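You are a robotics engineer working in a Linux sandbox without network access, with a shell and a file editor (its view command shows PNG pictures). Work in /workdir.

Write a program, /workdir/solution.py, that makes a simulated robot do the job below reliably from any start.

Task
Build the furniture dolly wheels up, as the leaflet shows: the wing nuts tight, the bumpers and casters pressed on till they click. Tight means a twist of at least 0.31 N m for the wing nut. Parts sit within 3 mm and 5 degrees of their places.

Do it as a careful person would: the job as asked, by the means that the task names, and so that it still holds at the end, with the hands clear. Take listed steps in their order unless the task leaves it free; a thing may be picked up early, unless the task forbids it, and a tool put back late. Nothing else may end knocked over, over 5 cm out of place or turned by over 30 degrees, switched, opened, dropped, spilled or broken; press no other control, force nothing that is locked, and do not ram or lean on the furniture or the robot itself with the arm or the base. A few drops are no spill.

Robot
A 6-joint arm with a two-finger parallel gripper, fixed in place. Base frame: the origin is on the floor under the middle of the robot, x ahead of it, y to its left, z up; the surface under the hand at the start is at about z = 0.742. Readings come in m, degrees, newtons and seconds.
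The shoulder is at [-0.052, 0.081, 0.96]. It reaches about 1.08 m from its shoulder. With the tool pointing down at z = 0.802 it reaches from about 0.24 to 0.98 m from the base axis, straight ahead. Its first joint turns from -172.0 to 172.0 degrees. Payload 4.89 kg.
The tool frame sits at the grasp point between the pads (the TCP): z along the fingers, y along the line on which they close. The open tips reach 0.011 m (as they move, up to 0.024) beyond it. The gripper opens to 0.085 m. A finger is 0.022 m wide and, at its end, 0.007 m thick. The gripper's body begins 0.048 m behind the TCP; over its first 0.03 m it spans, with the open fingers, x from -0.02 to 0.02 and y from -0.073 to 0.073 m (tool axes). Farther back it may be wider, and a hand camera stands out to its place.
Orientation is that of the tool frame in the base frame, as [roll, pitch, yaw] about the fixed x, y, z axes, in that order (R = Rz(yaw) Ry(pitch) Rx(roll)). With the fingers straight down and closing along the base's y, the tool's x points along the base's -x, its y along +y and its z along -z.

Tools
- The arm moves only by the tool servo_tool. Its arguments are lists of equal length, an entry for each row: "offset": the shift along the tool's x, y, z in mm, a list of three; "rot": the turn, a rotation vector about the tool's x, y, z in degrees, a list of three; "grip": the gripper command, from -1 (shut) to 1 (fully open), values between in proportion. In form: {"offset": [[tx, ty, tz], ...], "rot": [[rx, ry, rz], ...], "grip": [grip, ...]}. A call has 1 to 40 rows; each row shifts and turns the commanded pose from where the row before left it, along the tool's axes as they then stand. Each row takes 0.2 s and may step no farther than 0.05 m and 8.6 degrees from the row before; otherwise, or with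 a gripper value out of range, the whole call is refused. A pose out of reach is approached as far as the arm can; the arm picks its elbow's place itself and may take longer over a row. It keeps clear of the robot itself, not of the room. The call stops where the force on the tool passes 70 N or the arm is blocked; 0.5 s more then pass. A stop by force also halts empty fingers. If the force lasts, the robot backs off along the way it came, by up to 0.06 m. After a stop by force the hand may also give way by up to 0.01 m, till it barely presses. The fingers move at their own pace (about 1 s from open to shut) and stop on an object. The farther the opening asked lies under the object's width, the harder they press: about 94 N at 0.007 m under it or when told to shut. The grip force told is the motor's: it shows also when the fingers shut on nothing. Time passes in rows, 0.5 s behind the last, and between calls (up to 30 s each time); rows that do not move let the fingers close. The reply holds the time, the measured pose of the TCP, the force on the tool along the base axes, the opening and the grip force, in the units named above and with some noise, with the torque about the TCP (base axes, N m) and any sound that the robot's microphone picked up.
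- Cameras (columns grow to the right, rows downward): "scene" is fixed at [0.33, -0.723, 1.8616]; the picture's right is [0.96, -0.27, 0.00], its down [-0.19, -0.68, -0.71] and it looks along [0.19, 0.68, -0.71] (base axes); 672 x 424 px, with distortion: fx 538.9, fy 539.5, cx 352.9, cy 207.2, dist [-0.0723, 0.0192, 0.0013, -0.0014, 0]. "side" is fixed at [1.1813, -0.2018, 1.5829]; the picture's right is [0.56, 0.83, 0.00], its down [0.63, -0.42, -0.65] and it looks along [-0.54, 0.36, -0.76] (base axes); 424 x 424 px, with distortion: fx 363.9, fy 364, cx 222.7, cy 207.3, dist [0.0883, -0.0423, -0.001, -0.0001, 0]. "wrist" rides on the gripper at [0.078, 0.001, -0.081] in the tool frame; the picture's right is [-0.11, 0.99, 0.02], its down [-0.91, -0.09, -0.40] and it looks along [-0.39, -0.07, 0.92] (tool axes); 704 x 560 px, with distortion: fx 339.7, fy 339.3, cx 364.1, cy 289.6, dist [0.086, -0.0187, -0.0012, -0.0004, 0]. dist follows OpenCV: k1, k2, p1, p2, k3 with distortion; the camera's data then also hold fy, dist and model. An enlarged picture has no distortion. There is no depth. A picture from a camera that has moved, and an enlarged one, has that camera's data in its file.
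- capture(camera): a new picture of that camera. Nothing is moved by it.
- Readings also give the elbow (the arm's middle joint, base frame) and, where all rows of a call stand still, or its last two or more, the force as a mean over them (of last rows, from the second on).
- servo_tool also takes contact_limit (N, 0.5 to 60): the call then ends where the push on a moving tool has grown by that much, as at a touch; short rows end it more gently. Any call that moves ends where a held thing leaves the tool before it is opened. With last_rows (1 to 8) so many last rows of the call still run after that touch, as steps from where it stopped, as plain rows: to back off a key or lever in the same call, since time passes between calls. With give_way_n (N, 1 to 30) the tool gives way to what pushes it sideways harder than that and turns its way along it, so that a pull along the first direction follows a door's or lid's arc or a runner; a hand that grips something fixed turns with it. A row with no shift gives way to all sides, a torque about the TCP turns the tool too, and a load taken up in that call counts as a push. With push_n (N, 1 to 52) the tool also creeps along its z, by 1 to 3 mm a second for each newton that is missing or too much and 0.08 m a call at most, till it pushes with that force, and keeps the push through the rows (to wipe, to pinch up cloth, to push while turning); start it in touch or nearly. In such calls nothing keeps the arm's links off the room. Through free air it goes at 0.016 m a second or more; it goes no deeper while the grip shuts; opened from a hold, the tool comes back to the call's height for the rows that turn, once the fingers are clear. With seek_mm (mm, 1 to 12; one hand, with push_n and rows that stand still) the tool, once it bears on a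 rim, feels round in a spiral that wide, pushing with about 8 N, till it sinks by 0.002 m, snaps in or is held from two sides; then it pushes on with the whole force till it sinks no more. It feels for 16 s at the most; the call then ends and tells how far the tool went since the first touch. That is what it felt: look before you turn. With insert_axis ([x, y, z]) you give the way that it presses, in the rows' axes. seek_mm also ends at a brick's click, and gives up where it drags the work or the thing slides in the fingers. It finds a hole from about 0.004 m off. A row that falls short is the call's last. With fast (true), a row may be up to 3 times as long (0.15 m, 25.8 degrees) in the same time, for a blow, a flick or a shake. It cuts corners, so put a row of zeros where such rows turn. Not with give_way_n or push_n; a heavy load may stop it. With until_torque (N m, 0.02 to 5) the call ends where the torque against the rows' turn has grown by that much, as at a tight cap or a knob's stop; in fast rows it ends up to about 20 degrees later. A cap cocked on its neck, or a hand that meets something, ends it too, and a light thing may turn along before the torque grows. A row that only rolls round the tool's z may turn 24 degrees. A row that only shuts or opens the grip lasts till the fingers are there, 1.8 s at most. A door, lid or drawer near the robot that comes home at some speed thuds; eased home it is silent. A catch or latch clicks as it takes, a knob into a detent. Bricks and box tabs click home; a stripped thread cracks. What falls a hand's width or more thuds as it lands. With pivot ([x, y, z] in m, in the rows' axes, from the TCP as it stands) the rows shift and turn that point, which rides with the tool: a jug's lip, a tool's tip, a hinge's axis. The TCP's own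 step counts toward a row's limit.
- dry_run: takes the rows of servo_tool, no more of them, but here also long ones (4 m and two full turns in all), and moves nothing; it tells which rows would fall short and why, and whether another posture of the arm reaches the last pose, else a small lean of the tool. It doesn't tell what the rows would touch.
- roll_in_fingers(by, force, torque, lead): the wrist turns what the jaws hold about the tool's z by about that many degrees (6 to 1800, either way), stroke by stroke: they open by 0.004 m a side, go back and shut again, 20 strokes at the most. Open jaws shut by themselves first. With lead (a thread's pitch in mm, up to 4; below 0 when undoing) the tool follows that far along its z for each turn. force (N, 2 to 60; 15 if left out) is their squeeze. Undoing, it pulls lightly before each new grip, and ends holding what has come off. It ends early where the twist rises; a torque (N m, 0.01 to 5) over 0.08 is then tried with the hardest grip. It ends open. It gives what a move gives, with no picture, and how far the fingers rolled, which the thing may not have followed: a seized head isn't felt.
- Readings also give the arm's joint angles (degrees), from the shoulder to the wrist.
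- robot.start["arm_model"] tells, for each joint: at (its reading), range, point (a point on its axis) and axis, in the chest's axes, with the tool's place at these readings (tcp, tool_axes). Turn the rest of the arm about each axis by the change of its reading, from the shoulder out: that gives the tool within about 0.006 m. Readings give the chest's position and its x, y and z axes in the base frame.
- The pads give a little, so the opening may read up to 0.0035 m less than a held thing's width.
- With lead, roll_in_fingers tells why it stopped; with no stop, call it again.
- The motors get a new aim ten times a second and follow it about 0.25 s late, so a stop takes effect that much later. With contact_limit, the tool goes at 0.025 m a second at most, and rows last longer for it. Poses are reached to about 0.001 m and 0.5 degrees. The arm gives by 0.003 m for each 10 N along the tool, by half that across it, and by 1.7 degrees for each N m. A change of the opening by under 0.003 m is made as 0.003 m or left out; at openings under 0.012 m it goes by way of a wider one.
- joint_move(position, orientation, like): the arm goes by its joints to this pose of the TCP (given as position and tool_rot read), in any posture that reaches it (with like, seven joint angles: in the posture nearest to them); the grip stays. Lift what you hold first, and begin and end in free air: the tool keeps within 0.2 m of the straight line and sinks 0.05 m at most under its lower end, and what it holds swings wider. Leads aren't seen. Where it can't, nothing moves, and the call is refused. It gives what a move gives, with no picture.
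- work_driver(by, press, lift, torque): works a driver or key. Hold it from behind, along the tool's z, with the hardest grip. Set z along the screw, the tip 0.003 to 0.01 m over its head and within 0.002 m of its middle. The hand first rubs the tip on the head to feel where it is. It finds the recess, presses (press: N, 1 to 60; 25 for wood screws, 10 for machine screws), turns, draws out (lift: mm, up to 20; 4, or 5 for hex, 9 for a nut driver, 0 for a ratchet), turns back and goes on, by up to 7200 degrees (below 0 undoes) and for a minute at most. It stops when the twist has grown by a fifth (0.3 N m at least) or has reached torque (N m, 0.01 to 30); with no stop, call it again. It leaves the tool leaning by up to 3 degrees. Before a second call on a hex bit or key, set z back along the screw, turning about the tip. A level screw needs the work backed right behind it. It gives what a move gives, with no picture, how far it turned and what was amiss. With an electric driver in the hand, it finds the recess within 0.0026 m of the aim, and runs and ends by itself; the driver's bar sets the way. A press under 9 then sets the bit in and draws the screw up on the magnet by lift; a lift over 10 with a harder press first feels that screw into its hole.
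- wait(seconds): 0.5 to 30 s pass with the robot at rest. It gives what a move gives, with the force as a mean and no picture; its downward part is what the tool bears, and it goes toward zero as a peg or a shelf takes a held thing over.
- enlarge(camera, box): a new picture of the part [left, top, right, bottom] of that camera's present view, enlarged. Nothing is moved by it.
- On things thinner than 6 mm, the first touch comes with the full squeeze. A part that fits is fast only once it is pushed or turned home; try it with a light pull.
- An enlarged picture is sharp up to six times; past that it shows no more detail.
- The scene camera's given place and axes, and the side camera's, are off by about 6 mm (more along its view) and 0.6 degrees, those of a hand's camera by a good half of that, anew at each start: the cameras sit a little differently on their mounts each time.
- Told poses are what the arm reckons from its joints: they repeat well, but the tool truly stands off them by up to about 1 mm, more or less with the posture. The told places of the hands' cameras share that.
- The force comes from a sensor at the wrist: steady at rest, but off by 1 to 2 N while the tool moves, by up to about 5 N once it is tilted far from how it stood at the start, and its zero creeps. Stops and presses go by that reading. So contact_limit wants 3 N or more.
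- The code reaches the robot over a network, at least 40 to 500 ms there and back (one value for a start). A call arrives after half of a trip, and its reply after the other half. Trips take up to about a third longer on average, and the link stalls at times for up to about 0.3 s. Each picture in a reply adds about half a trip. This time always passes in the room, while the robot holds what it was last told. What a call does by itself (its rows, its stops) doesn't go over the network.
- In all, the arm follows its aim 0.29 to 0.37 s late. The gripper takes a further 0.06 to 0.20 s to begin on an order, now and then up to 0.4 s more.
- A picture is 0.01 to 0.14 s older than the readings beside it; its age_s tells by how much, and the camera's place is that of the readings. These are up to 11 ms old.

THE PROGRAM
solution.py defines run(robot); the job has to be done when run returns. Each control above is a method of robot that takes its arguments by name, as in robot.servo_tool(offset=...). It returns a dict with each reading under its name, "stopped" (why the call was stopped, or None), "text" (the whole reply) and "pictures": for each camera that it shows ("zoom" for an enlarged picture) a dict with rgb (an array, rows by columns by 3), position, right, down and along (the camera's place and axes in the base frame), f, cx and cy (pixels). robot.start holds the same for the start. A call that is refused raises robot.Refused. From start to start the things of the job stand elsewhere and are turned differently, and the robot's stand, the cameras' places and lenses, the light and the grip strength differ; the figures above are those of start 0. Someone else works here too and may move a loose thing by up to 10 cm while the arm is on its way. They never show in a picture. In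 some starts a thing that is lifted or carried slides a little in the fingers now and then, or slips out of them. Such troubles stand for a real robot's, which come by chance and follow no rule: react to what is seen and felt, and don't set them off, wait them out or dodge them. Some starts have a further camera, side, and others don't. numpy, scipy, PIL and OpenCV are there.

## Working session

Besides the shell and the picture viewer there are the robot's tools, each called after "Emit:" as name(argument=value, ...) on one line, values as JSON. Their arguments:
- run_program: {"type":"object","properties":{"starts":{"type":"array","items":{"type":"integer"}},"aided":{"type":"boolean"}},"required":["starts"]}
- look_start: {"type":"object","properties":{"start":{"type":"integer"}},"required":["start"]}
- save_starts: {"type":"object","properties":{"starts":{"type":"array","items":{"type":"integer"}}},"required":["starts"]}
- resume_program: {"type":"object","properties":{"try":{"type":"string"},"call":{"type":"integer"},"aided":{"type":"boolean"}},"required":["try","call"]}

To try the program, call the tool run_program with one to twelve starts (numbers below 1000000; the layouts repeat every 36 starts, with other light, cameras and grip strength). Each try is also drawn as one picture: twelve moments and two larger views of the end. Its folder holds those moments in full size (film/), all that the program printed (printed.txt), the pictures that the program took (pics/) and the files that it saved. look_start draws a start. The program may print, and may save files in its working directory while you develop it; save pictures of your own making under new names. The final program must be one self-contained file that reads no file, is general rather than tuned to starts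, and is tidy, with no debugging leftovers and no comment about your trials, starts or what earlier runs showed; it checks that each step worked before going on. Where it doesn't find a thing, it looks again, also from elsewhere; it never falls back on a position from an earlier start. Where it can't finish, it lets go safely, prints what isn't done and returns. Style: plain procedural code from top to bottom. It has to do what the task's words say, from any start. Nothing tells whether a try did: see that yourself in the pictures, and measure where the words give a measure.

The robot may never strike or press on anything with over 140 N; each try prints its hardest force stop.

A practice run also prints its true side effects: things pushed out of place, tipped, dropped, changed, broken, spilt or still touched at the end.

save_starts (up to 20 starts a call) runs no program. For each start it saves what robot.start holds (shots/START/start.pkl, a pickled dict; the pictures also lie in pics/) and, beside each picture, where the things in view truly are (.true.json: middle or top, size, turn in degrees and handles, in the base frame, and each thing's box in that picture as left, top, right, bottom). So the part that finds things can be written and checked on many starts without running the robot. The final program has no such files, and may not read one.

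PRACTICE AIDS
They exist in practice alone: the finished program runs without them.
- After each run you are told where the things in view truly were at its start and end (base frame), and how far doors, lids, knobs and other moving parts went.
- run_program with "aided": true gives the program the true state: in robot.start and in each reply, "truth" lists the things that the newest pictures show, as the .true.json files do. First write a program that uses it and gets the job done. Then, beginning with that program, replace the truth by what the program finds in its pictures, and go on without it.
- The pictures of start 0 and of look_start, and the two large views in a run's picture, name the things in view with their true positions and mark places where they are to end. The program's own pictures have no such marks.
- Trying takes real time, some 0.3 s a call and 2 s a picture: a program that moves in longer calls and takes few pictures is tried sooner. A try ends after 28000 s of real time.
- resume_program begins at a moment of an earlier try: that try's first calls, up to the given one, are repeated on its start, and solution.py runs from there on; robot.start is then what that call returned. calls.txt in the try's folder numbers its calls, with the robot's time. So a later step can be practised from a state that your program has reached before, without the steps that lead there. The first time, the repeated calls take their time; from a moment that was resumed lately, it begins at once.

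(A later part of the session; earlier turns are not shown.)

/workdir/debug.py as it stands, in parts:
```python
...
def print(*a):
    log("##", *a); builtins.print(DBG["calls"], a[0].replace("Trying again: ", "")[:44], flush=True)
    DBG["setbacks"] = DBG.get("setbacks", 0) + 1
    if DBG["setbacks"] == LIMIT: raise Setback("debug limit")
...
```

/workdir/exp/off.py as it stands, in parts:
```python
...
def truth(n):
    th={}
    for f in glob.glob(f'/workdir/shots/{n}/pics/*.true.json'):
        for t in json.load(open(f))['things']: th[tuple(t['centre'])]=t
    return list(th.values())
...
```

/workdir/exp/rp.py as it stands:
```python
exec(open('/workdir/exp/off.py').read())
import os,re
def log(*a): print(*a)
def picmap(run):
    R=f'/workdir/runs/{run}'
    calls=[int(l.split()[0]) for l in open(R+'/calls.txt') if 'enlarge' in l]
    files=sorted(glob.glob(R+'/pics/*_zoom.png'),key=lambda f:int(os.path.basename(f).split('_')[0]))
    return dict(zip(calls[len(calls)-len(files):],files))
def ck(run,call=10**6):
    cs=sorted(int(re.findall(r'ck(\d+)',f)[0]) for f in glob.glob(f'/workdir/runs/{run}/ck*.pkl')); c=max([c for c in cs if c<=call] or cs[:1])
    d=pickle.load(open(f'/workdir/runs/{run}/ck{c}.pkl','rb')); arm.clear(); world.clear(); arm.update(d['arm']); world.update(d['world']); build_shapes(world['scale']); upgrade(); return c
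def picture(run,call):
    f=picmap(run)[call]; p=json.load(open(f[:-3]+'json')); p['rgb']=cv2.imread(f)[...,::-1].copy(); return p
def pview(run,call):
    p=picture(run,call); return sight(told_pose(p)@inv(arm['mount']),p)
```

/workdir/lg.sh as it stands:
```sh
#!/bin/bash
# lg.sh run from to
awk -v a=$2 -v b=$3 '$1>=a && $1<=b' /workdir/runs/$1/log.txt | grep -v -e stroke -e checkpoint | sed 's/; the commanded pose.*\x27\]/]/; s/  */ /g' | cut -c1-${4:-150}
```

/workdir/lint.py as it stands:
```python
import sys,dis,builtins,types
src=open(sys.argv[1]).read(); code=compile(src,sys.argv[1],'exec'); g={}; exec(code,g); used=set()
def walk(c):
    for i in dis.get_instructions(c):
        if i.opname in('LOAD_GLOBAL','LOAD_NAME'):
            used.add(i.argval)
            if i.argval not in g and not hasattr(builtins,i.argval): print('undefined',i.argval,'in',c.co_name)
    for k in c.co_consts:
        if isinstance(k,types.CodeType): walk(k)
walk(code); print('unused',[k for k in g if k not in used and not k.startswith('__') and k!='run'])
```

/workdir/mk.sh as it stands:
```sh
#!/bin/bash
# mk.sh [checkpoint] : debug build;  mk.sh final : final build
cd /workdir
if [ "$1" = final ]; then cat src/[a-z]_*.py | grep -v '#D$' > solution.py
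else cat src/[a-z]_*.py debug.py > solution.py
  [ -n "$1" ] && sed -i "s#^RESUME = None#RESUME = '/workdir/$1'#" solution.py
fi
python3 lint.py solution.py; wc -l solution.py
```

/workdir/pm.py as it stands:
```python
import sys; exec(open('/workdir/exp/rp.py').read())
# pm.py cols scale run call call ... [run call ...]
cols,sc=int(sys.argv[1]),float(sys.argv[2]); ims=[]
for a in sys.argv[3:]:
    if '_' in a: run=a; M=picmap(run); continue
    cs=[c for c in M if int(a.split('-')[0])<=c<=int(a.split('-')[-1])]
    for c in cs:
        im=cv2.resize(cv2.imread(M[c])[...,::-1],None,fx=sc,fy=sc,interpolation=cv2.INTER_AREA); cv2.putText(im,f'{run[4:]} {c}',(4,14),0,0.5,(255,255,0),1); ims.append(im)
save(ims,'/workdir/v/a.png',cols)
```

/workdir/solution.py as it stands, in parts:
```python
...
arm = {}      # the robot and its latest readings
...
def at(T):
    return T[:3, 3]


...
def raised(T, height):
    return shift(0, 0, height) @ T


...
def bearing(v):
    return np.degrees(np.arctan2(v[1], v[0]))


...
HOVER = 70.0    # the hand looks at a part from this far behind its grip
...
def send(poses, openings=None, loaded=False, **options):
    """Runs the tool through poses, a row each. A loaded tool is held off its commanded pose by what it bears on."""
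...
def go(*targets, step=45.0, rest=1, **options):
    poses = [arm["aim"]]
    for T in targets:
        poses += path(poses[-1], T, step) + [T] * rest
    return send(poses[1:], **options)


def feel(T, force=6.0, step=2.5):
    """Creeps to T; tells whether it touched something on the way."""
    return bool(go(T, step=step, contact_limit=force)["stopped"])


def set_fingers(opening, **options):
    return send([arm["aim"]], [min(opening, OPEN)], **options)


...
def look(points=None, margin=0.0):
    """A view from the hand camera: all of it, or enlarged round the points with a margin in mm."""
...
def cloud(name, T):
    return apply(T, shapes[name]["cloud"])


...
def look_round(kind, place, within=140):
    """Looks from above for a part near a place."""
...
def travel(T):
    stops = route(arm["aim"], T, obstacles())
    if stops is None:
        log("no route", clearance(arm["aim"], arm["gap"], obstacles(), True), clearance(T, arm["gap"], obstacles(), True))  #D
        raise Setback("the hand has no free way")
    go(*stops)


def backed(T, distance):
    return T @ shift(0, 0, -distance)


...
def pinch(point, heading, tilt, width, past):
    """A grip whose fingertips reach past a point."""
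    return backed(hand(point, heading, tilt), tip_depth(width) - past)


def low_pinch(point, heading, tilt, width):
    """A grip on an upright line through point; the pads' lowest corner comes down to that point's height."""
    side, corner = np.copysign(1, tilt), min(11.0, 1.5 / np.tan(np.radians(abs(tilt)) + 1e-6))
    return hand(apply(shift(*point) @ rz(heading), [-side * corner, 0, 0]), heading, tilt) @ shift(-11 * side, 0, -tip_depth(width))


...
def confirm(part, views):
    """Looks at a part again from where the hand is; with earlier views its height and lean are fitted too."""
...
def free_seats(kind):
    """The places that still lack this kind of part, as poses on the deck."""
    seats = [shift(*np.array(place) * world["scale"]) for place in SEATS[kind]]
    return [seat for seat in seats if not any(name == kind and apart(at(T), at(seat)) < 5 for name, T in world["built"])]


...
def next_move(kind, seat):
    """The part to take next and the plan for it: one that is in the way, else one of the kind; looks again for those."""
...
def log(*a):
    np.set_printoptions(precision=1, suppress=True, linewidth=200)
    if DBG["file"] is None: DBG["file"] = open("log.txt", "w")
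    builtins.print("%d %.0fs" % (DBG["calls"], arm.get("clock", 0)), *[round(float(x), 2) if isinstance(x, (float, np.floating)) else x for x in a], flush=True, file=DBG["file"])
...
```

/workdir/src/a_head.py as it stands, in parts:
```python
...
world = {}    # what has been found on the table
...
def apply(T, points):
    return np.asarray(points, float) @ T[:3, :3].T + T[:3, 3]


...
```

View /workdir/v/a.png

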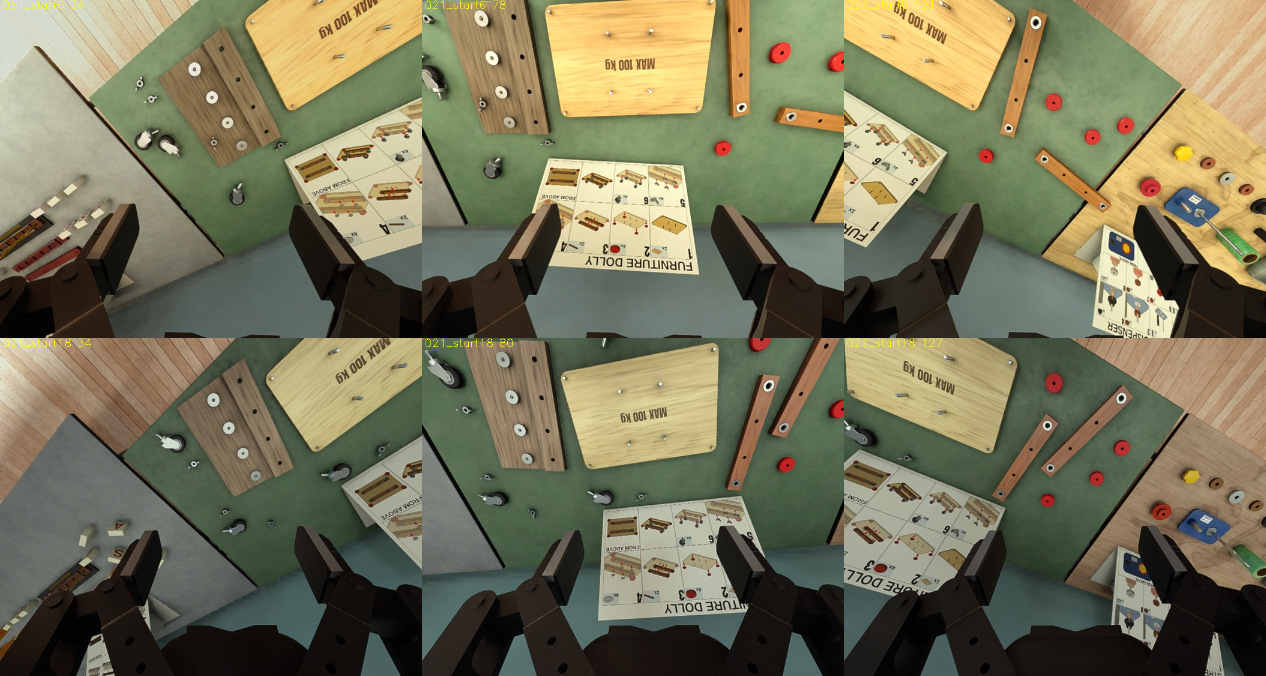

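```bash
cd /workdir && grep -h inspect runs/021_start{12,14,9,1,17}/log.txt | sed 's/  */ /g' | cut -c1-70; ./lg.sh 021_start14 254 300 170 | head -24; ./lg.sh 021_start14 525 585 170; python3 - <<'E'
exec(open('/workdir/exp/rp.py').read())
ck('021_start3',0)
for t in truth(3):
    if 'nut' in t['name']: print(t['centre'],t.get('size'),apply(inv(world['deck']),np.array(t['centre'])*1000).round())
E
python3 pm.py 3 0.7 021_start3 154-159 021_start14 544 557-561
```

```text
156 158s inspect nut [449.2 -97.2 20.1] 0.93 True [[-0.75, 0.66, -0.01
351 507s inspect batten [-275.9 56.7 21.3] 0.89 True [[0.86, 0.0, 0.51
781 1474s inspect caster [-137.8 -51.7 85.9] 0.85 True [[0.84, -0.54, 
151 105s inspect nut [440.3 133. 20.4] 0.93 False [[0.95, -0.3, 0.0, 8
254 1022s inspect caster [ 193.7 -130.8 49.8] 0.88 True [[0.8, -0.56, 
276 1114s inspect caster [ 184.1 -137.5 43.3] 0.93 True [[0.68, 0.16, 
555 1498s inspect washer [238.7 54.8 28.5] 0.99 False [[1.0, -0.01, 0.
575 1525s inspect washer [240.6 54.5 28.5] 0.99 False [[1.0, -0.01, -0
594 1552s inspect washer [240.6 54.2 28.9] 0.99 False [[1.0, -0.0, -0.
614 1578s inspect washer [239. 54.7 28.9] 0.98 False [[1.0, 0.01, -0.0
633 1611s inspect washer [239.4 54.2 29. ] 0.99 False [[1.0, 0.0, -0.0
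653 1638s inspect washer [239.3 54.4 28.8] 0.98 False [[1.0, 0.0, -0.0
155 188s inspect caster [296.6 224.8 15. ] 0.81 False [[0.95, 0.06, 0.
913 1828s inspect caster [-347.4 20.7 14.5] 0.89 False [[0.19, -0.03, 
143 169s inspect nut [ 501.5 -125.9 11.2] 0.96 False [[0.02, -1.0, -0.
745 1460s inspect caster [300.6 28.2 101.1] 0.42 True [[0.34, -0.48, -
751 1497s inspect caster [258.9 74.3 62.6] 0.38 True [[0.74, -0.46, -0
757 1535s inspect caster [255.3 -92.5 58.6] 0.42 True [[-0.74, 0.46, 0
763 1573s inspect caster [ 305.9 -141. 42.1] 0.4 True [[-0.42, 0.48, 0
769 1611s inspect caster [254.7 26.1 78.5] 0.4 True [[0.79, -0.46, 0.4
830 1792s inspect caster [-299.6 25.8 30.3] 0.78 True [[0.93, -0.0, 0.
836 1830s inspect caster [-204.6 -13.1 81.7] 0.33 True [[0.53, 0.49, 0
860 1927s inspect caster [-298.9 -2.9 24.3] 0.67 True [[0.47, 0.04, 0.
866 1965s inspect caster [-205.2 -46.4 77.3] 0.24 False [[0.76, -0.01,
890 2057s inspect caster [-328.4 -3.8 25.8] 0.69 True [[0.42, -0.05, 0
896 2095s inspect caster [-330.8 -31. 92.6] 0.7 True [[0.59, -0.05, 0.
254 1022s inspect caster [ 193.7 -130.8 49.8] 0.88 True [[0.8, -0.56, 0.19, 497.78], [0.38, 0.73, 0.57, 318.33], [-0.46, -0.38, 0.8, 763.09]]
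254 1022s found caster [ 193.7 -165.5 20.6] 0.8 1.0
254 1022s plan caster [ 194. -165. 21.] 68.09 6.02 26.4 [ 23. -0. -0. -82.] False
257 1056s confirm caster [0.1 0.1 0.1] [-0.3 -0.1 0. ] 0.9
259 1058s confirm caster [-0. -0. 0.] [-0. 0. -0.] 0.91
261 1063s gripped caster 53.6 68.09 41.5 [-0.1 -0.3 -0.8]
262 1063s in hand [-0.6 0. 0.7] [ -0.8 0.8 -18.6] [-1.1 -0.4 0.5] [-1.3 0.3 -1.6] 0.52
264 1066s aside [-459.2 44.1 15.9] [-0.3 -0.8 0.5] [ 70.5 -12.7 30.7 69.7]
264 1066s no route -0.09 0.0
264 1066s ## Trying again: the hand has no free way.
264 1066s aside [-459.2 44.1 15.9] [-0.3 -0.8 0.5] [ 70.5 -12.7 30.7 69.7]
264 1066s no route -0.09 0.0
270 1082s lead caster 0.76
276 1114s inspect caster [ 184.1 -137.5 43.3] 0.93 True [[0.68, 0.16, -0.71, 526.25], [0.35, 0.79, 0.51, 320.72], [0.64, -0.6, 0.48, 757.09]]
276 1114s found caster [ 216.6 -148.3 14.6] 0.48 1.0
276 1114s plan bumper [-142. -185. 0.] 47.31 9.81 0.0 [58. -0. 0. -1.] [34. 0. 0. 16.]
279 1148s confirm bumper [ 0.4 -0.2 0. ] [ 0. -0. -0.] 0.9
281 1149s confirm bumper [-0. 0.2 0. ] [ 0. -0. 0.2] 0.95
283 1153s gripped bumper 47.2 47.31 41.4 [-0.5 -0.1 -0.3]
284 1153s in hand [ 0.1 -0.1 0. ] [ 0. -0. 0.1] [-0.3 -0.4 0.5] [-0.1 0. -0.1] 0.99
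287 1159s check grip [ 0. 0. -0.] [-0.1 0. -0. ] 0.99 47.2 0
288 1159s check deck [ 0.2 -0. -0. ] 0.05 0.97
289 1159s marks [[0.1, -0.0, 0.0, 0.73]]
291 1164s slid on [-0. 0.3 0.8] 15.38 0.0 [-0.2 0.3 0. ]
528 1467s check deck [-0.3 -0.2 0. ] 0.01 0.92
529 1467s on seat washer [ 0.8 -0. 0. ] [ 0. -0. -0.] 0.87
529 1467s plan washer [347. 111. 22.] 32.26 7.34 0.1 [ 24. 0. 0. -35.] [39. 0. 0. 1.]
532 1471s confirm washer [-0.3 -0.1 0. ] [ 0. -0. -0.] 1.0
534 1473s confirm washer [-0.1 0.1 0. ] [ 0. -0. -0.] 1.0
536 1476s gripped washer 30.0 32.26 19.9 [0.1 0.1 0.7]
537 1476s in hand [0.3 0. 0. ] [ 0. -0. 0.] [-0.3 -0.5 0.8] [-0. -0.1 -0. ] 1.0
539 1479s ! ['stopped in row 6: the held thing left the tool] [571.1 487.3 832.1] [-0.2 0.9 0. ]
539 1479s ## Trying again: the washer slipped out of the fingers.
543 1483s check deck [-0.2 0.1 0. ] -0.03 0.9
544 1483s on seat washer [ 4.3 4.5 -0. ] [-0. -0. -0.] 0.51
544 1483s ## Trying again: the washer is not on its place.
549 1487s lead washer 0.98
555 1498s inspect washer [238.7 54.8 28.5] 0.99 False [[1.0, -0.01, 0.0, 653.82], [0.01, 1.0, -0.0, 480.83], [-0.0, 0.0, 1.0, 768.33]]
555 1498s found washer [239.5 54.9 25.8] 1.0 1.0
555 1498s plan washer [240. 55. 26.] 32.26 6.23 0.0 [29. 0. 0. -2.] [39. 0. 0. 2.]
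558 1501s confirm washer [0. 0. 0.] [ 0. -0. 0.1] 0.98
560 1504s confirm washer [0.1 0. 0. ] [ 0. -0. 0.1] 0.99
562 1507s gripped washer 26.0 32.26 0.4 [-0.1 -0.3 2.3]
562 1507s ## Trying again: the fingers did not shut on the washer.
569 1515s lead washer 1.0
575 1525s inspect washer [240.6 54.5 28.5] 0.99 False [[1.0, -0.01, -0.0, 654.85], [0.01, 1.0, 0.0, 479.82], [0.0, -0.0, 1.0, 768.33]]
575 1525s found washer [240.9 54.6 25.8] 1.0 1.0
575 1525s plan washer [241. 55. 26.] 32.26 6.23 0.07 [29. 0. -0. 28.] [39. 0. 0. 2.]
578 1529s confirm washer [0.1 0.1 0. ] [-0. -0. -0.] 1.0
580 1530s confirm washer [ 0.1 -0.2 0. ] [-0. -0. 0.] 1.0
582 1533s gripped washer 26.4 32.26 0.0 [-0.3 0.6 2.2]
582 1533s ## Trying again: the fingers did not shut on the washer.
[0.852, 0.038, 0.75] [0.044, 0.02, 0.023] [542. -65.  12.]
[0.761, 0.013, 0.75] [0.044, 0.02, 0.023] [ 498. -149.   12.]
[0.524, 0.22, 0.75] [0.044, 0.02, 0.023] [ 185. -182.   12.]
```

View /workdir/v/a.png

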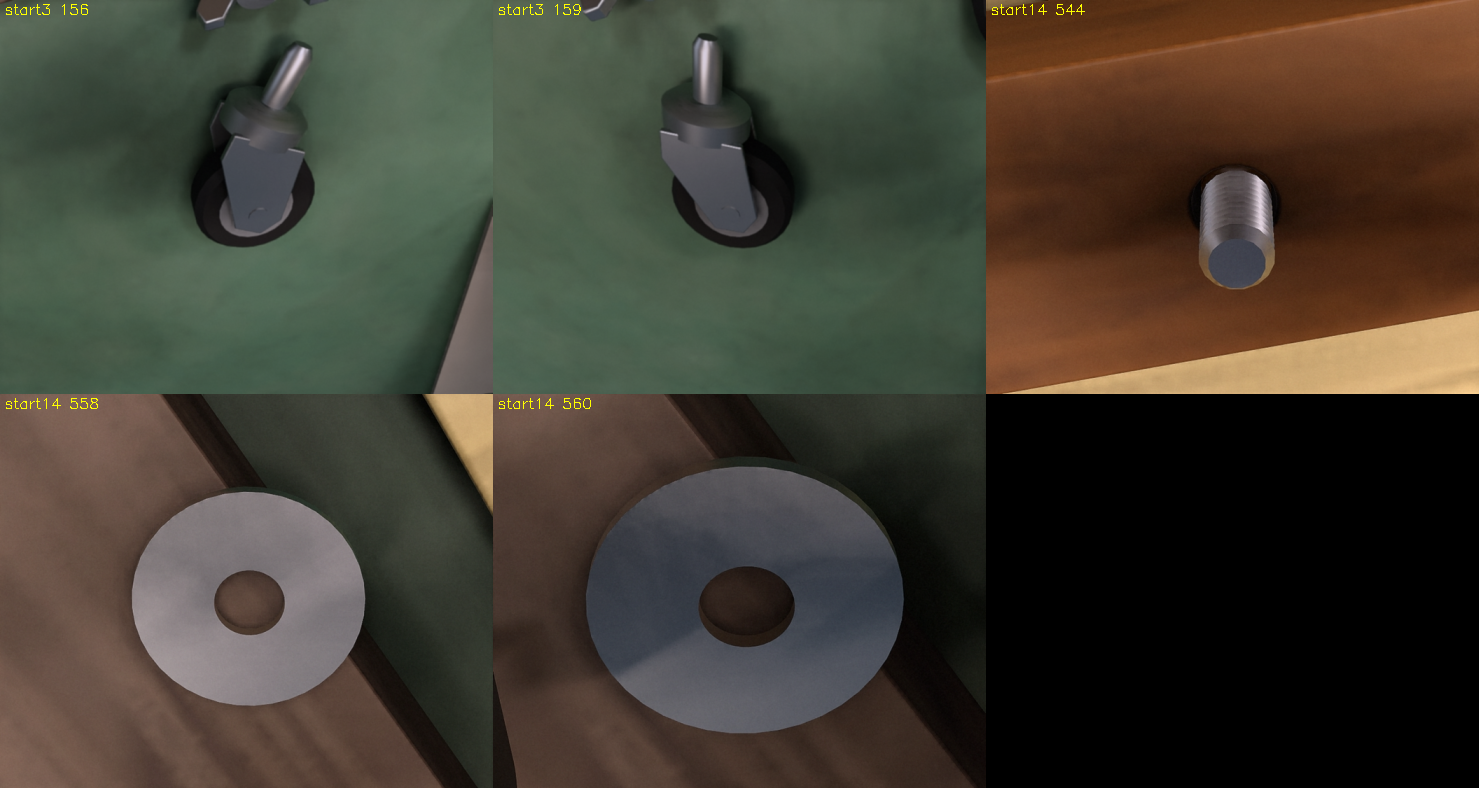

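```bash
cd /workdir && ls runs/021_start14/ck5*.pkl && sed -n '559,564p' runs/021_start14/calls.txt | cut -c1-260 && ./mk.sh runs/021_start14/$(ls runs/021_start14 | grep -E '^ck56[0-9]' | head -1) && cat >> solution.py <<'E'

def build():
    look_round(*world.pop("lost"))
    part, plan = next_move("washer", free_seats("washer")[0])
    grip, width = plan["grip"], plan["width"]
    travel(backed(part["T"] @ grip, HOVER))
    for mode in (0, 1, 2):
        set_fingers(width + 6)
        views = confirm(part, [])
        G = part["T"] @ grip
        go(backed(G, 8), rest=3); f0 = arm["force"]
        log("mode", mode, "above", at(arm["T"]) - at(G), arm["force"], arm["gap"])
        feel(raised(G, -5), 4, 1.5)
        send([arm["aim"]] * 3, loaded=True)
        log("touch", at(arm["T"]) - at(G), arm["force"] - f0, arm["gap"])
        look(cloud("washer", part["T"]), 12)
        if mode == 1:
            send([raised(arm["aim"], -2)] * 3, loaded=True)
        if mode == 2:
            send([raised(arm["aim"], 0.7)] * 3, loaded=True)
        log("before", at(arm["T"]) - at(G), arm["force"] - f0, arm["gap"])
        set_fingers(width - 6, loaded=True)
        send([arm["aim"]] * 3, loaded=True)
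        log("shut", at(arm["T"]) - at(G), arm["force"] - f0, arm["gap"], arm["squeeze"])
        look(cloud("washer", part["T"]), 12)
        go(raised(G, 3), rest=3)
        log("lifted", at(arm["T"]) - at(G), arm["force"] - f0, arm["gap"], arm["squeeze"])
        look(cloud("washer", part["T"]), 12)
        set_fingers(width + 6)
        go(backed(G, HOVER))
E
grep -n "^RESUME" solution.py
```

```text
runs/021_start14/ck508.pkl
runs/021_start14/ck529.pkl
runs/021_start14/ck540.pkl
runs/021_start14/ck545.pkl
runs/021_start14/ck564.pkl
runs/021_start14/ck584.pkl
559 1503.6 s servo_tool
560 1503.7 s enlarge
561 1505.3 s servo_tool
562 1506.8 s servo_tool
563 1508.5 s servo_tool
564 1512.2 s servo_tool
unused []
1774 solution.py
1734:RESUME = '/workdir/runs/021_start14/ck564.pkl'
```

Emit:
resume_program(try="021_start14", call=564)

```text
start 14: the program ran to its end; ended at 1580 s after 55 calls; force stops 0; side effects: none; picture: runs/023_start14/film.png
truly, at the start (base frame, m): caster batten middle [0.208, 0.743, 0.757], turned 52.0 degrees; caster batten middle [0.094, 0.729, 0.757], turned 52.0 degrees; washer middle [0.643, 0.251, 0.765], turned -34.0 degrees; washer middle [0.686, 0.323, 0.765], turned 133.0 degrees; washer middle [0.729, 0.398, 0.765], turned -40.0 degrees; washer middle [0.774, 0.471, 0.765], turned -11.0 degrees; corner bumper middle [0.203, 0.48, 0.751], turned 115.0 degrees; wing nut middle [0.809, 0.155, 0.755], turned -98.0 degrees; caster middle [0.504, 0.328, 0.773], turned 25.0 degrees; corner bumper middle [0.06, 0.931, 0.751], turned 133.0 degrees; wing nut middle [0.664, 0.287, 0.763], turned 144.0 degrees; caster middle [0.876, 0.285, 0.76], turned -31.0 degrees; corner bumper middle [0.212, 0.963,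 0.751], turned -59.0 degrees; wing nut middle [0.865, 0.44, 0.763], turned 18.0 degrees; caster middle [0.476, 0.75, 0.76], turned -92.0 degrees; corner bumper middle [0.017, 0.814, 0.751], turned 165.0 degrees
truly, at the end (base frame, m): caster batten middle [0.387, 0.505, 0.776], turned -32.0 degrees; caster batten middle [0.457, 0.618, 0.776], turned -32.0 degrees; washer middle [0.413, 0.646, 0.789], turned 2.0 degrees; washer middle [0.342, 0.532, 0.789], turned 166.0 degrees; washer middle [0.501, 0.591, 0.789], turned -22.0 degrees; washer middle [0.654, 0.48, 0.77], turned -21.0 degrees; corner bumper middle [0.646, 0.562, 0.771], turned 74.0 degrees; wing nut middle [0.809, 0.155, 0.755], turned -98.0 degrees; caster middle [0.561, 0.706, 0.76], turned 138.0 degrees; corner bumper middle [0.325, 0.763, 0.771], turned 103.0 degrees; wing nut middle [0.664, 0.287, 0.763], turned 144.0 degrees; caster middle [0.876, 0.285, 0.76], turned -31.0 degrees; corner bumper middle [0.198, 0.561, 0.771], turned -71.0 degrees; wing nut middle [0.865, 0.44, 0.763], turned 18.0 degrees; caster middle [0.476, 0.75, 0.76], turned -92.0 degrees; corner bumper middle [0.519, 0.36, 0.771], turned 101.0 degrees
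619 Not done: 1 x washer, 4 x nut, 4 x caster.
```

```bash
cd /workdir && ls runs | tail -3; ./lg.sh 023_start14 560 700 170 | tail -32; python3 pm.py 3 0.7 023_start14 580-617
```

```text
021_start8
021_start9
023_start14
569 1516s lead washer 1.0
575 1526s inspect washer [240.7 54.4 28.7] 0.99 False [[1.0, 0.0, -0.0, 654.84], [-0.0, 1.0, -0.0, 479.85], [0.0, 0.0, 1.0, 768.33]]
575 1526s found washer [240.9 54.6 25.8] 1.0 1.0
575 1526s plan washer [241. 55. 26.] 32.26 6.23 0.07 [29. 0. -0. 29.] [39. 0. 0. 2.]
578 1530s confirm washer [-0. -0.1 0. ] [-0. -0. -0.] 1.0
579 1532s mode 0 above [-0.4 -0.2 7.6] [-0.2 1.6 -0.2] 38.8
581 1535s touch [-0.3 -0.2 -1.1] [-0. -0.5 0.7] 38.8
582 1535s before [-0.3 -0.2 -1.1] [-0. -0.5 0.7] 38.8
584 1543s shut [-0.1 0.1 1.9] [-0.6 -0.4 5.9] 26.8 0.2
586 1544s lifted [-0.1 0.2 3. ] [-0.2 -0.2 0.1] 26.8 0.0
591 1548s confirm washer [ 0.5 -0. 0. ] [-0. -0. -0.] 1.0
592 1550s mode 1 above [ 0.5 -0.5 7.9] [-0.2 1.3 -0.4] 38.8
594 1553s touch [ 0.6 -0.2 -1. ] [-0.4 -0.5 0.7] 38.8
596 1554s before [ 0.6 -0.2 -1. ] [-1.2 -0.9 4.4] 38.8
598 1558s shut [ 1. -0.1 2.4] [-1.3 -1.2 11.2] 25.2 1.0
600 1559s lifted [-0.4 0.2 2.7] [-0.1 -0.3 0.5] 24.8 0.2
605 1563s confirm washer [-1.2 0.3 0. ] [-0. -0. 0.] 1.0
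606 1564s mode 2 above [-0.1 -0.2 7.8] [ 0. 1.1 -0.2] 38.0
608 1568s touch [-0.1 -0.2 -1. ] [-0.6 -0.2 0.4] 38.0
610 1570s before [-0.1 -0.2 -1. ] [-0.6 -0.1 0.3] 38.0
612 1572s shut [ 0.3 -0. 2.6] [-1.2 -0.8 5.3] 24.8 0.7
614 1574s lifted [0.3 0.1 2.6] [-0.1 0. 0.5] 24.8 0.6
619 1580s ## Not done: 1 x washer, 4 x nut, 4 x caster.
```

View /workdir/v/a.png

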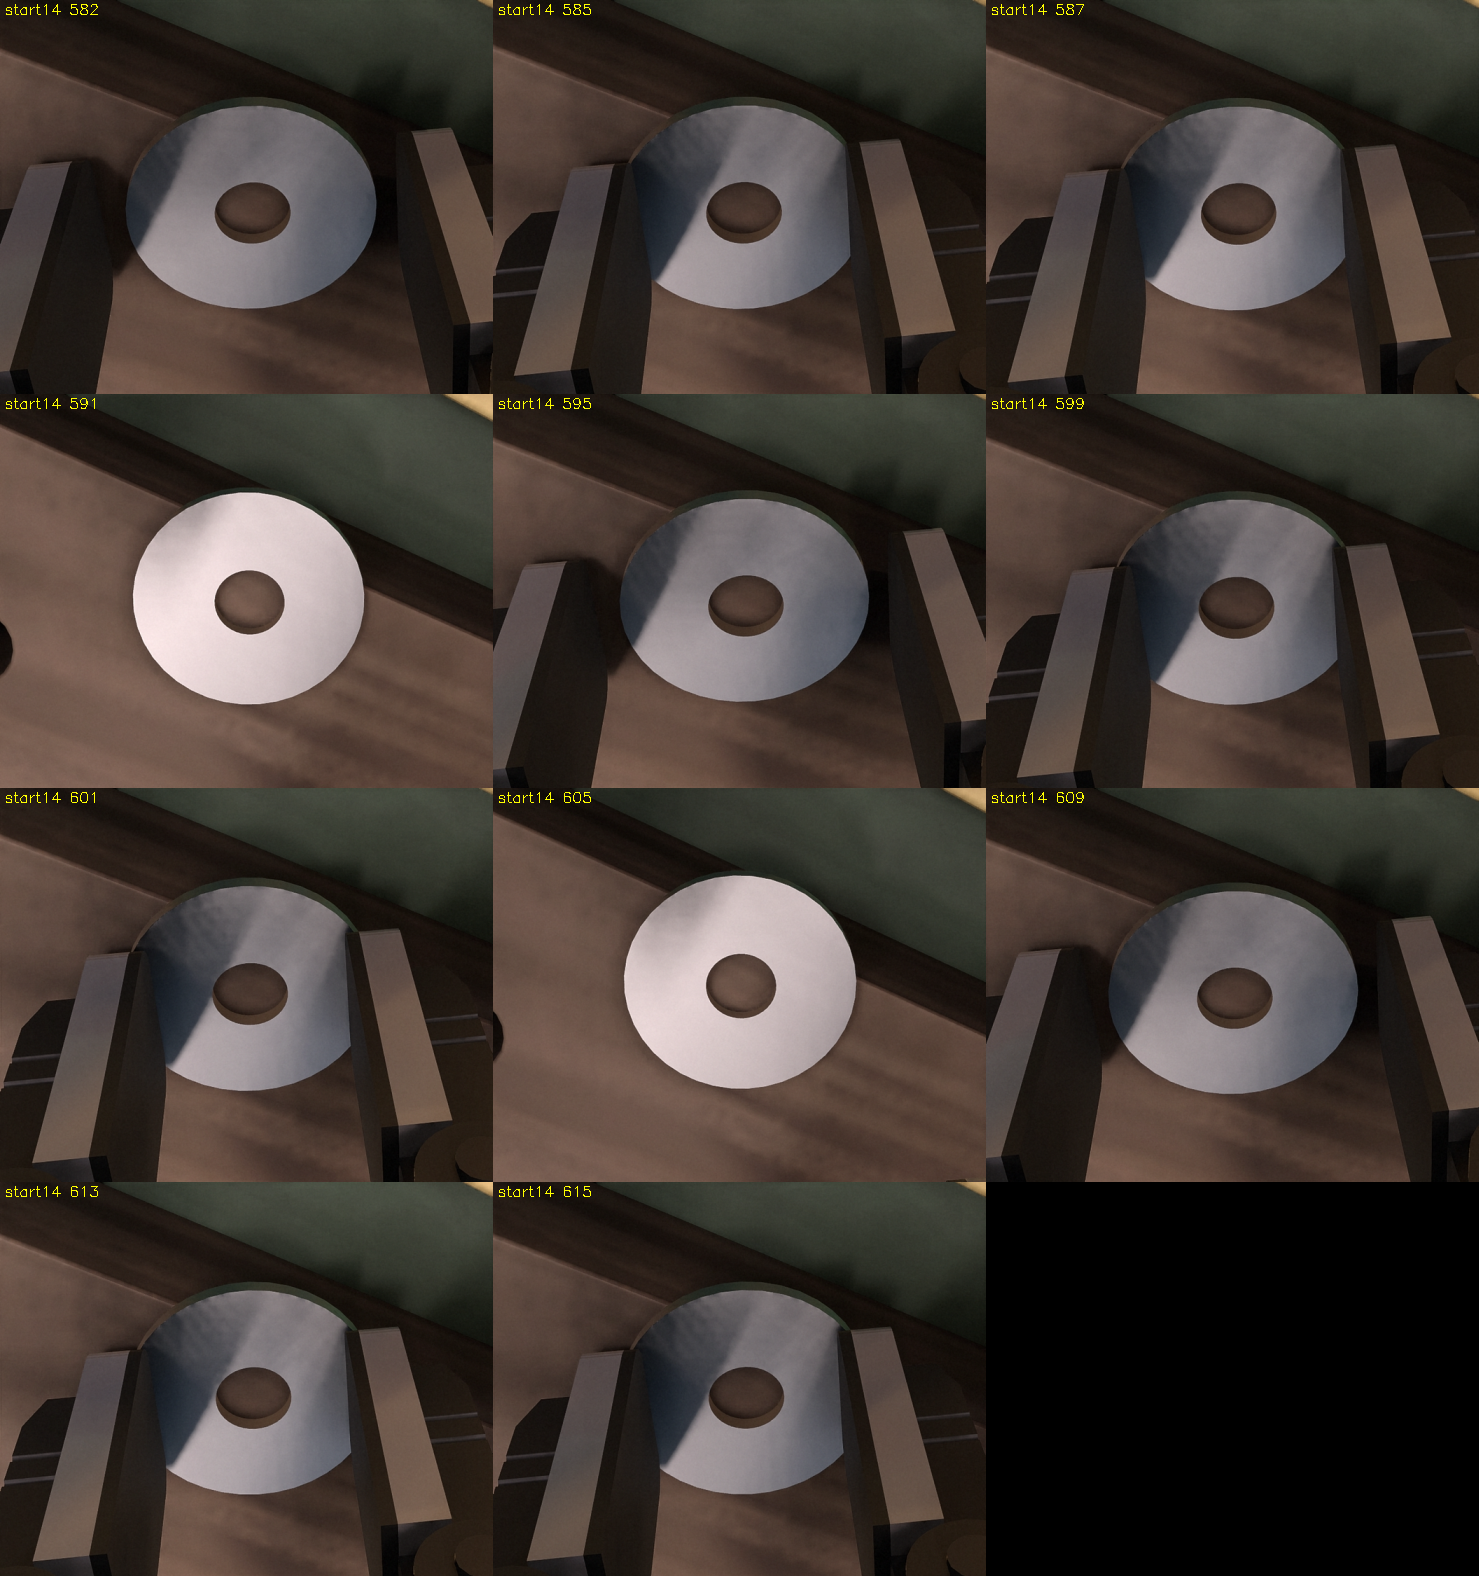

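```bash
cd /workdir && ./mk.sh runs/021_start14/ck564.pkl && cat >> solution.py <<'E'

def build():
    look_round(*world.pop("lost"))
    part, plan = next_move("washer", free_seats("washer")[0])
    width = plan["width"]
    head = bearing(world["rack"][:3, 0])
    def GG(): return pinch(at(part["T"]), head, 0, width, 0)
    travel(backed(GG(), HOVER))
    for down, steps in ((0, (2, -1.5)), (0, (1, -2.5)), (0, (0, -3.5)), (4, (1, -2.5)), (4, (0, -4)), (10, (1, -2.5)), (10, (0, -4)), (10, (-6,)), (0, (-2.5,)), (-1.2, (1, -2.5))):
        set_fingers(width + 6)
        views = confirm(part, [])
        G = GG()
        go(backed(G, 8), rest=3); f0 = arm["force"]
        feel(raised(G, -5), 4, 1.5)
        send([raised(arm["aim"], -down)] * 3, loaded=True)
        log("MODE", down, steps, at(arm["T"]) - at(G), arm["force"] - f0, arm["gap"])
        for st in steps:
            set_fingers(width + st, loaded=True)
            send([arm["aim"]] * 3, loaded=True)
            log("shut", st, at(arm["T"]) - at(G), arm["force"] - f0, arm["gap"] - width, arm["squeeze"])
        go(raised(G, 6), rest=5)
        log("lifted", arm["gap"] - width, arm["squeeze"])
        go(raised(G, 1), rest=1)
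        set_fingers(width + 6)
        go(backed(G, HOVER))
E
```

```text
unused []
1774 solution.py
```

Emit:
resume_program(try="021_start14", call=564)

```text
start 14: the program ran to its end; ended at 1620 s after 77 calls; force stops 0; side effects: none; picture: runs/024_start14/film.png
truly, at the start (base frame, m): caster batten middle [0.208, 0.743, 0.757], turned 52.0 degrees; caster batten middle [0.094, 0.729, 0.757], turned 52.0 degrees; washer middle [0.643, 0.251, 0.765], turned -34.0 degrees; washer middle [0.686, 0.323, 0.765], turned 133.0 degrees; washer middle [0.729, 0.398, 0.765], turned -40.0 degrees; washer middle [0.774, 0.471, 0.765], turned -11.0 degrees; corner bumper middle [0.203, 0.48, 0.751], turned 115.0 degrees; wing nut middle [0.809, 0.155, 0.755], turned -98.0 degrees; caster middle [0.504, 0.328, 0.773], turned 25.0 degrees; corner bumper middle [0.06, 0.931, 0.751], turned 133.0 degrees; wing nut middle [0.664, 0.287, 0.763], turned 144.0 degrees; caster middle [0.876, 0.285, 0.76], turned -31.0 degrees; corner bumper middle [0.212, 0.963, 0.751], turned -59.0 degrees; wing nut middle [0.865, 0.44, 0.763], turned 18.0 degrees; caster middle [0.476, 0.75, 0.76], turned -92.0 degrees; corner bumper middle [0.017, 0.814, 0.751], turned 165.0 degrees
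truly, at the end (base frame, m): caster batten middle [0.387, 0.505, 0.776], turned -32.0 degrees; caster batten middle [0.457, 0.618, 0.776], turned -32.0 degrees; washer middle [0.413, 0.646, 0.789], turned 2.0 degrees; washer middle [0.342, 0.532, 0.789], turned 166.0 degrees; washer middle [0.501, 0.591, 0.789], turned -22.0 degrees; washer middle [0.654, 0.479, 0.77], turned -13.0 degrees; corner bumper middle [0.646, 0.562, 0.771], turned 74.0 degrees; wing nut middle [0.809, 0.155, 0.755], turned -98.0 degrees; caster middle [0.561, 0.706, 0.76], turned 138.0 degrees; corner bumper middle [0.325, 0.763, 0.771], turned 103.0 degrees; wing nut middle [0.664, 0.287, 0.763], turned 144.0 degrees; caster middle [0.876, 0.285, 0.76], turned -31.0 degrees; corner bumper middle [0.198, 0.561, 0.771], turned -71.0 degrees; wing nut middle [0.865, 0.44, 0.763], turned 18.0 degrees; caster middle [0.476, 0.75, 0.76], turned -92.0 degrees; corner bumper middle [0.519, 0.36, 0.771], turned 101.0 degrees
638 Giving up: the arm was stopped on its way.
641 Not done: 1 x washer, 4 x nut, 4 x caster.
```

```bash
cd /workdir && R=$(ls runs | tail -1); echo $R; ./lg.sh $R 576 800 170 | grep -v "stopped in row"
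```

```text
024_start14
578 1530s confirm washer [-0. -0.2 0. ] [-0. -0. -0.1] 1.0
581 1536s MODE 0 (2, -1.5) [-0.2 -0.2 -0.6] [-0.3 -0.3 0.6] 38.8
583 1538s shut 2 [-0.2 -0.1 -0.2] [-0.5 0.5 1.2] 2.54 0.5
585 1541s shut -1.5 [ 0.1 -0.1 2.1] [-0.8 0.4 6.1] -1.86 0.7
586 1543s lifted -1.86 0.0
591 1548s confirm washer [-1. -2.2 0. ] [-0. -0. 0.] 1.0
594 1553s MODE 0 (1, -2.5) [ 0.3 -0.2 -0.5] [-0.3 -0.4 0.8] 38.4
596 1556s shut 1 [ 0.3 -0.1 -0. ] [-0.2 -0.3 2. ] 1.24 0.0
598 1559s shut -2.5 [0.9 0.1 2.2] [-0.6 -0.1 5.9] -1.46 0.8
599 1561s lifted -1.86 0.1
604 1565s confirm washer [-0.9 -1.9 0. ] [-0. -0. 0.] 1.0
607 1571s MODE 0 (0, -3.5) [ 0. 0.3 -0.3] [-0.4 -0.2 0.5] 38.4
609 1573s shut 0 [ 0.3 0.2 -0. ] [-0.1 0.5 1.9] 0.54 0.1
611 1576s shut -3.5 [0.4 0.3 2.8] [-1.4 -0.5 7.3] -6.66 1.1
612 1578s lifted -3.16 0.1
617 1582s confirm washer [0.1 0.7 0. ] [-0. -0. -0.1] 1.0
620 1587s MODE 4 (1, -2.5) [ 0.1 -0.5 -0.6] [-1.6 -1. 8.1] 38.4
622 1590s shut 1 [ 0.6 -0.3 -0. ] [-1. -0.2 9.5] 1.24 0.4
624 1593s shut -2.5 [0.9 0.1 2.2] [-1.1 -0.3 12.9] -4.16 0.6
625 1595s lifted -1.86 0.1
630 1600s confirm washer [0.4 0.6 0. ] [-0. -0. 0.1] 1.0
633 1605s MODE 4 (0, -4) [ 0. 0.3 -0.6] [-1.6 -0.8 7.8] 38.8
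635 1608s shut 0 [0.4 1.1 0.2] [-1.2 -0.5 10.6] 0.14 0.9
637 1611s shut -4 [0.5 0.7 2.3] [-1.1 -0.5 13.2] -5.46 1.1
638 1612s ## Giving up: the arm was stopped on its way.
641 1620s ## Not done: 1 x washer, 4 x nut, 4 x caster.
```

```bash
cd /workdir && grep -A1 "^637 " runs/024_start14/log.txt | tail -1 | cut -c1-250; grep "^638 " runs/024_start14/log.txt | cut -c1-250; ./mk.sh runs/021_start14/ck564.pkl && cat >> solution.py <<'E'

def build():
    look_round(*world.pop("lost"))
    part, plan = next_move("washer", free_seats("washer")[0])
    width = plan["width"]
    head = bearing(world["rack"][:3, 0])
    def GG(tilt=0): return low_pinch(at(part["T"]), head, tilt, width) if tilt else pinch(at(part["T"]), head, 0, width, 0)
    travel(backed(GG(), HOVER))
    for tilt, down, steps in ((0, 0, (3, -0.5)), (0, 0, (2.5, -1)), (0, 10, (1, -2.5)), (0, 20, (1, -2.5)), (0, 20, (-6,)), (0, 20, (-32,)), (0, 0, (-32,)),
                              (25, 0, (2, -1.5)), (25, 4, (0, -4)), (25, 12, (0, -4)), (45, 0, (2, -1.5)), (45, 4, (0, -4)), (45, 12, (0, -4))):
      try:
        set_fingers(width + 6)
        go(backed(GG(tilt), HOVER))
        views = confirm(part, [])
        G = GG(tilt)
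        go(raised(G, 8), rest=3); f0 = arm["force"]
        feel(raised(G, -5), 4, 1.5)
        send([raised(arm["aim"], -down)] * 3, loaded=True)
        log("MODE", tilt, down, steps, at(arm["T"]) - at(G), arm["force"] - f0, arm["gap"])
        for st in steps:
            set_fingers(width + st, loaded=True)
            send([arm["aim"]] * 3, loaded=True)
            log("shut", st, at(arm["T"]) - at(G), arm["force"] - f0, arm["gap"] - width, arm["squeeze"])
        go(raised(G, 8), rest=5, loaded=True, step=4)
        log("lifted", arm["gap"] - width, arm["squeeze"])
        look(cloud("washer", part["T"]), 12)
        go(raised(G, 1), rest=1, loaded=True)
        set_fingers(width + 6)
        go(backed(G, HOVER))
      except Setback as e:
        log("setback", e)
E
```

```text
638 1612s   ! ['stopped in row 4: the held thing left the tool; the commanded pose is now the measured one'] [653.1 477.3 797.5] [-0.6  1.3 -0.1]
638 1612s   ! ['stopped in row 4: the held thing left the tool; the commanded pose is now the measured one'] [653.1 477.3 797.5] [-0.6  1.3 -0.1]
638 1612s ## Giving up: the arm was stopped on its way.
unused []
1774 solution.py
```

Emit:
resume_program(try="021_start14", call=564)

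```text
start 14: the program ran to its end; ended at 1778 s after 204 calls; force stops 1, the hardest at 70 N; side effects: none; picture: runs/025_start14/film.png
truly, at the start (base frame, m): caster batten middle [0.208, 0.743, 0.757], turned 52.0 degrees; caster batten middle [0.094, 0.729, 0.757], turned 52.0 degrees; washer middle [0.643, 0.251, 0.765], turned -34.0 degrees; washer middle [0.686, 0.323, 0.765], turned 133.0 degrees; washer middle [0.729, 0.398, 0.765], turned -40.0 degrees; washer middle [0.774, 0.471, 0.765], turned -11.0 degrees; corner bumper middle [0.203, 0.48, 0.751], turned 115.0 degrees; wing nut middle [0.809, 0.155, 0.755], turned -98.0 degrees; caster middle [0.504, 0.328, 0.773], turned 25.0 degrees; corner bumper middle [0.06, 0.931, 0.751], turned 133.0 degrees; wing nut middle [0.664, 0.287, 0.763], turned 144.0 degrees; caster middle [0.876, 0.285, 0.76], turned -31.0 degrees; corner bumper middle [0.212, 0.963, 0.751], turned -59.0 degrees; wing nut middle [0.865, 0.44, 0.763], turned 18.0 degrees; caster middle [0.476, 0.75, 0.76], turned -92.0 degrees; corner bumper middle [0.017, 0.814, 0.751], turned 165.0 degrees
truly, at the end (base frame, m): caster batten middle [0.387, 0.505, 0.776], turned -32.0 degrees; caster batten middle [0.457, 0.618, 0.776], turned -32.0 degrees; washer middle [0.413, 0.646, 0.789], turned 2.0 degrees; washer middle [0.342, 0.532, 0.789], turned 166.0 degrees; washer middle [0.501, 0.591, 0.789], turned -22.0 degrees; washer middle [0.668, 0.5, 0.77], turned -9.0 degrees; corner bumper middle [0.646, 0.562, 0.771], turned 74.0 degrees; wing nut middle [0.809, 0.155, 0.755], turned -98.0 degrees; caster middle [0.561, 0.706, 0.76], turned 138.0 degrees; corner bumper middle [0.325, 0.763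, 0.771], turned 103.0 degrees; wing nut middle [0.669, 0.292, 0.763], turned 144.0 degrees; caster middle [0.876, 0.285, 0.76], turned -31.0 degrees; corner bumper middle [0.198, 0.561, 0.771], turned -71.0 degrees; wing nut middle [0.87, 0.446, 0.763], turned 18.0 degrees; caster middle [0.476, 0.75, 0.76], turned -92.0 degrees; corner bumper middle [0.519, 0.36, 0.771], turned 101.0 degrees
768 Not done: 1 x washer, 4 x nut, 4 x caster.
```

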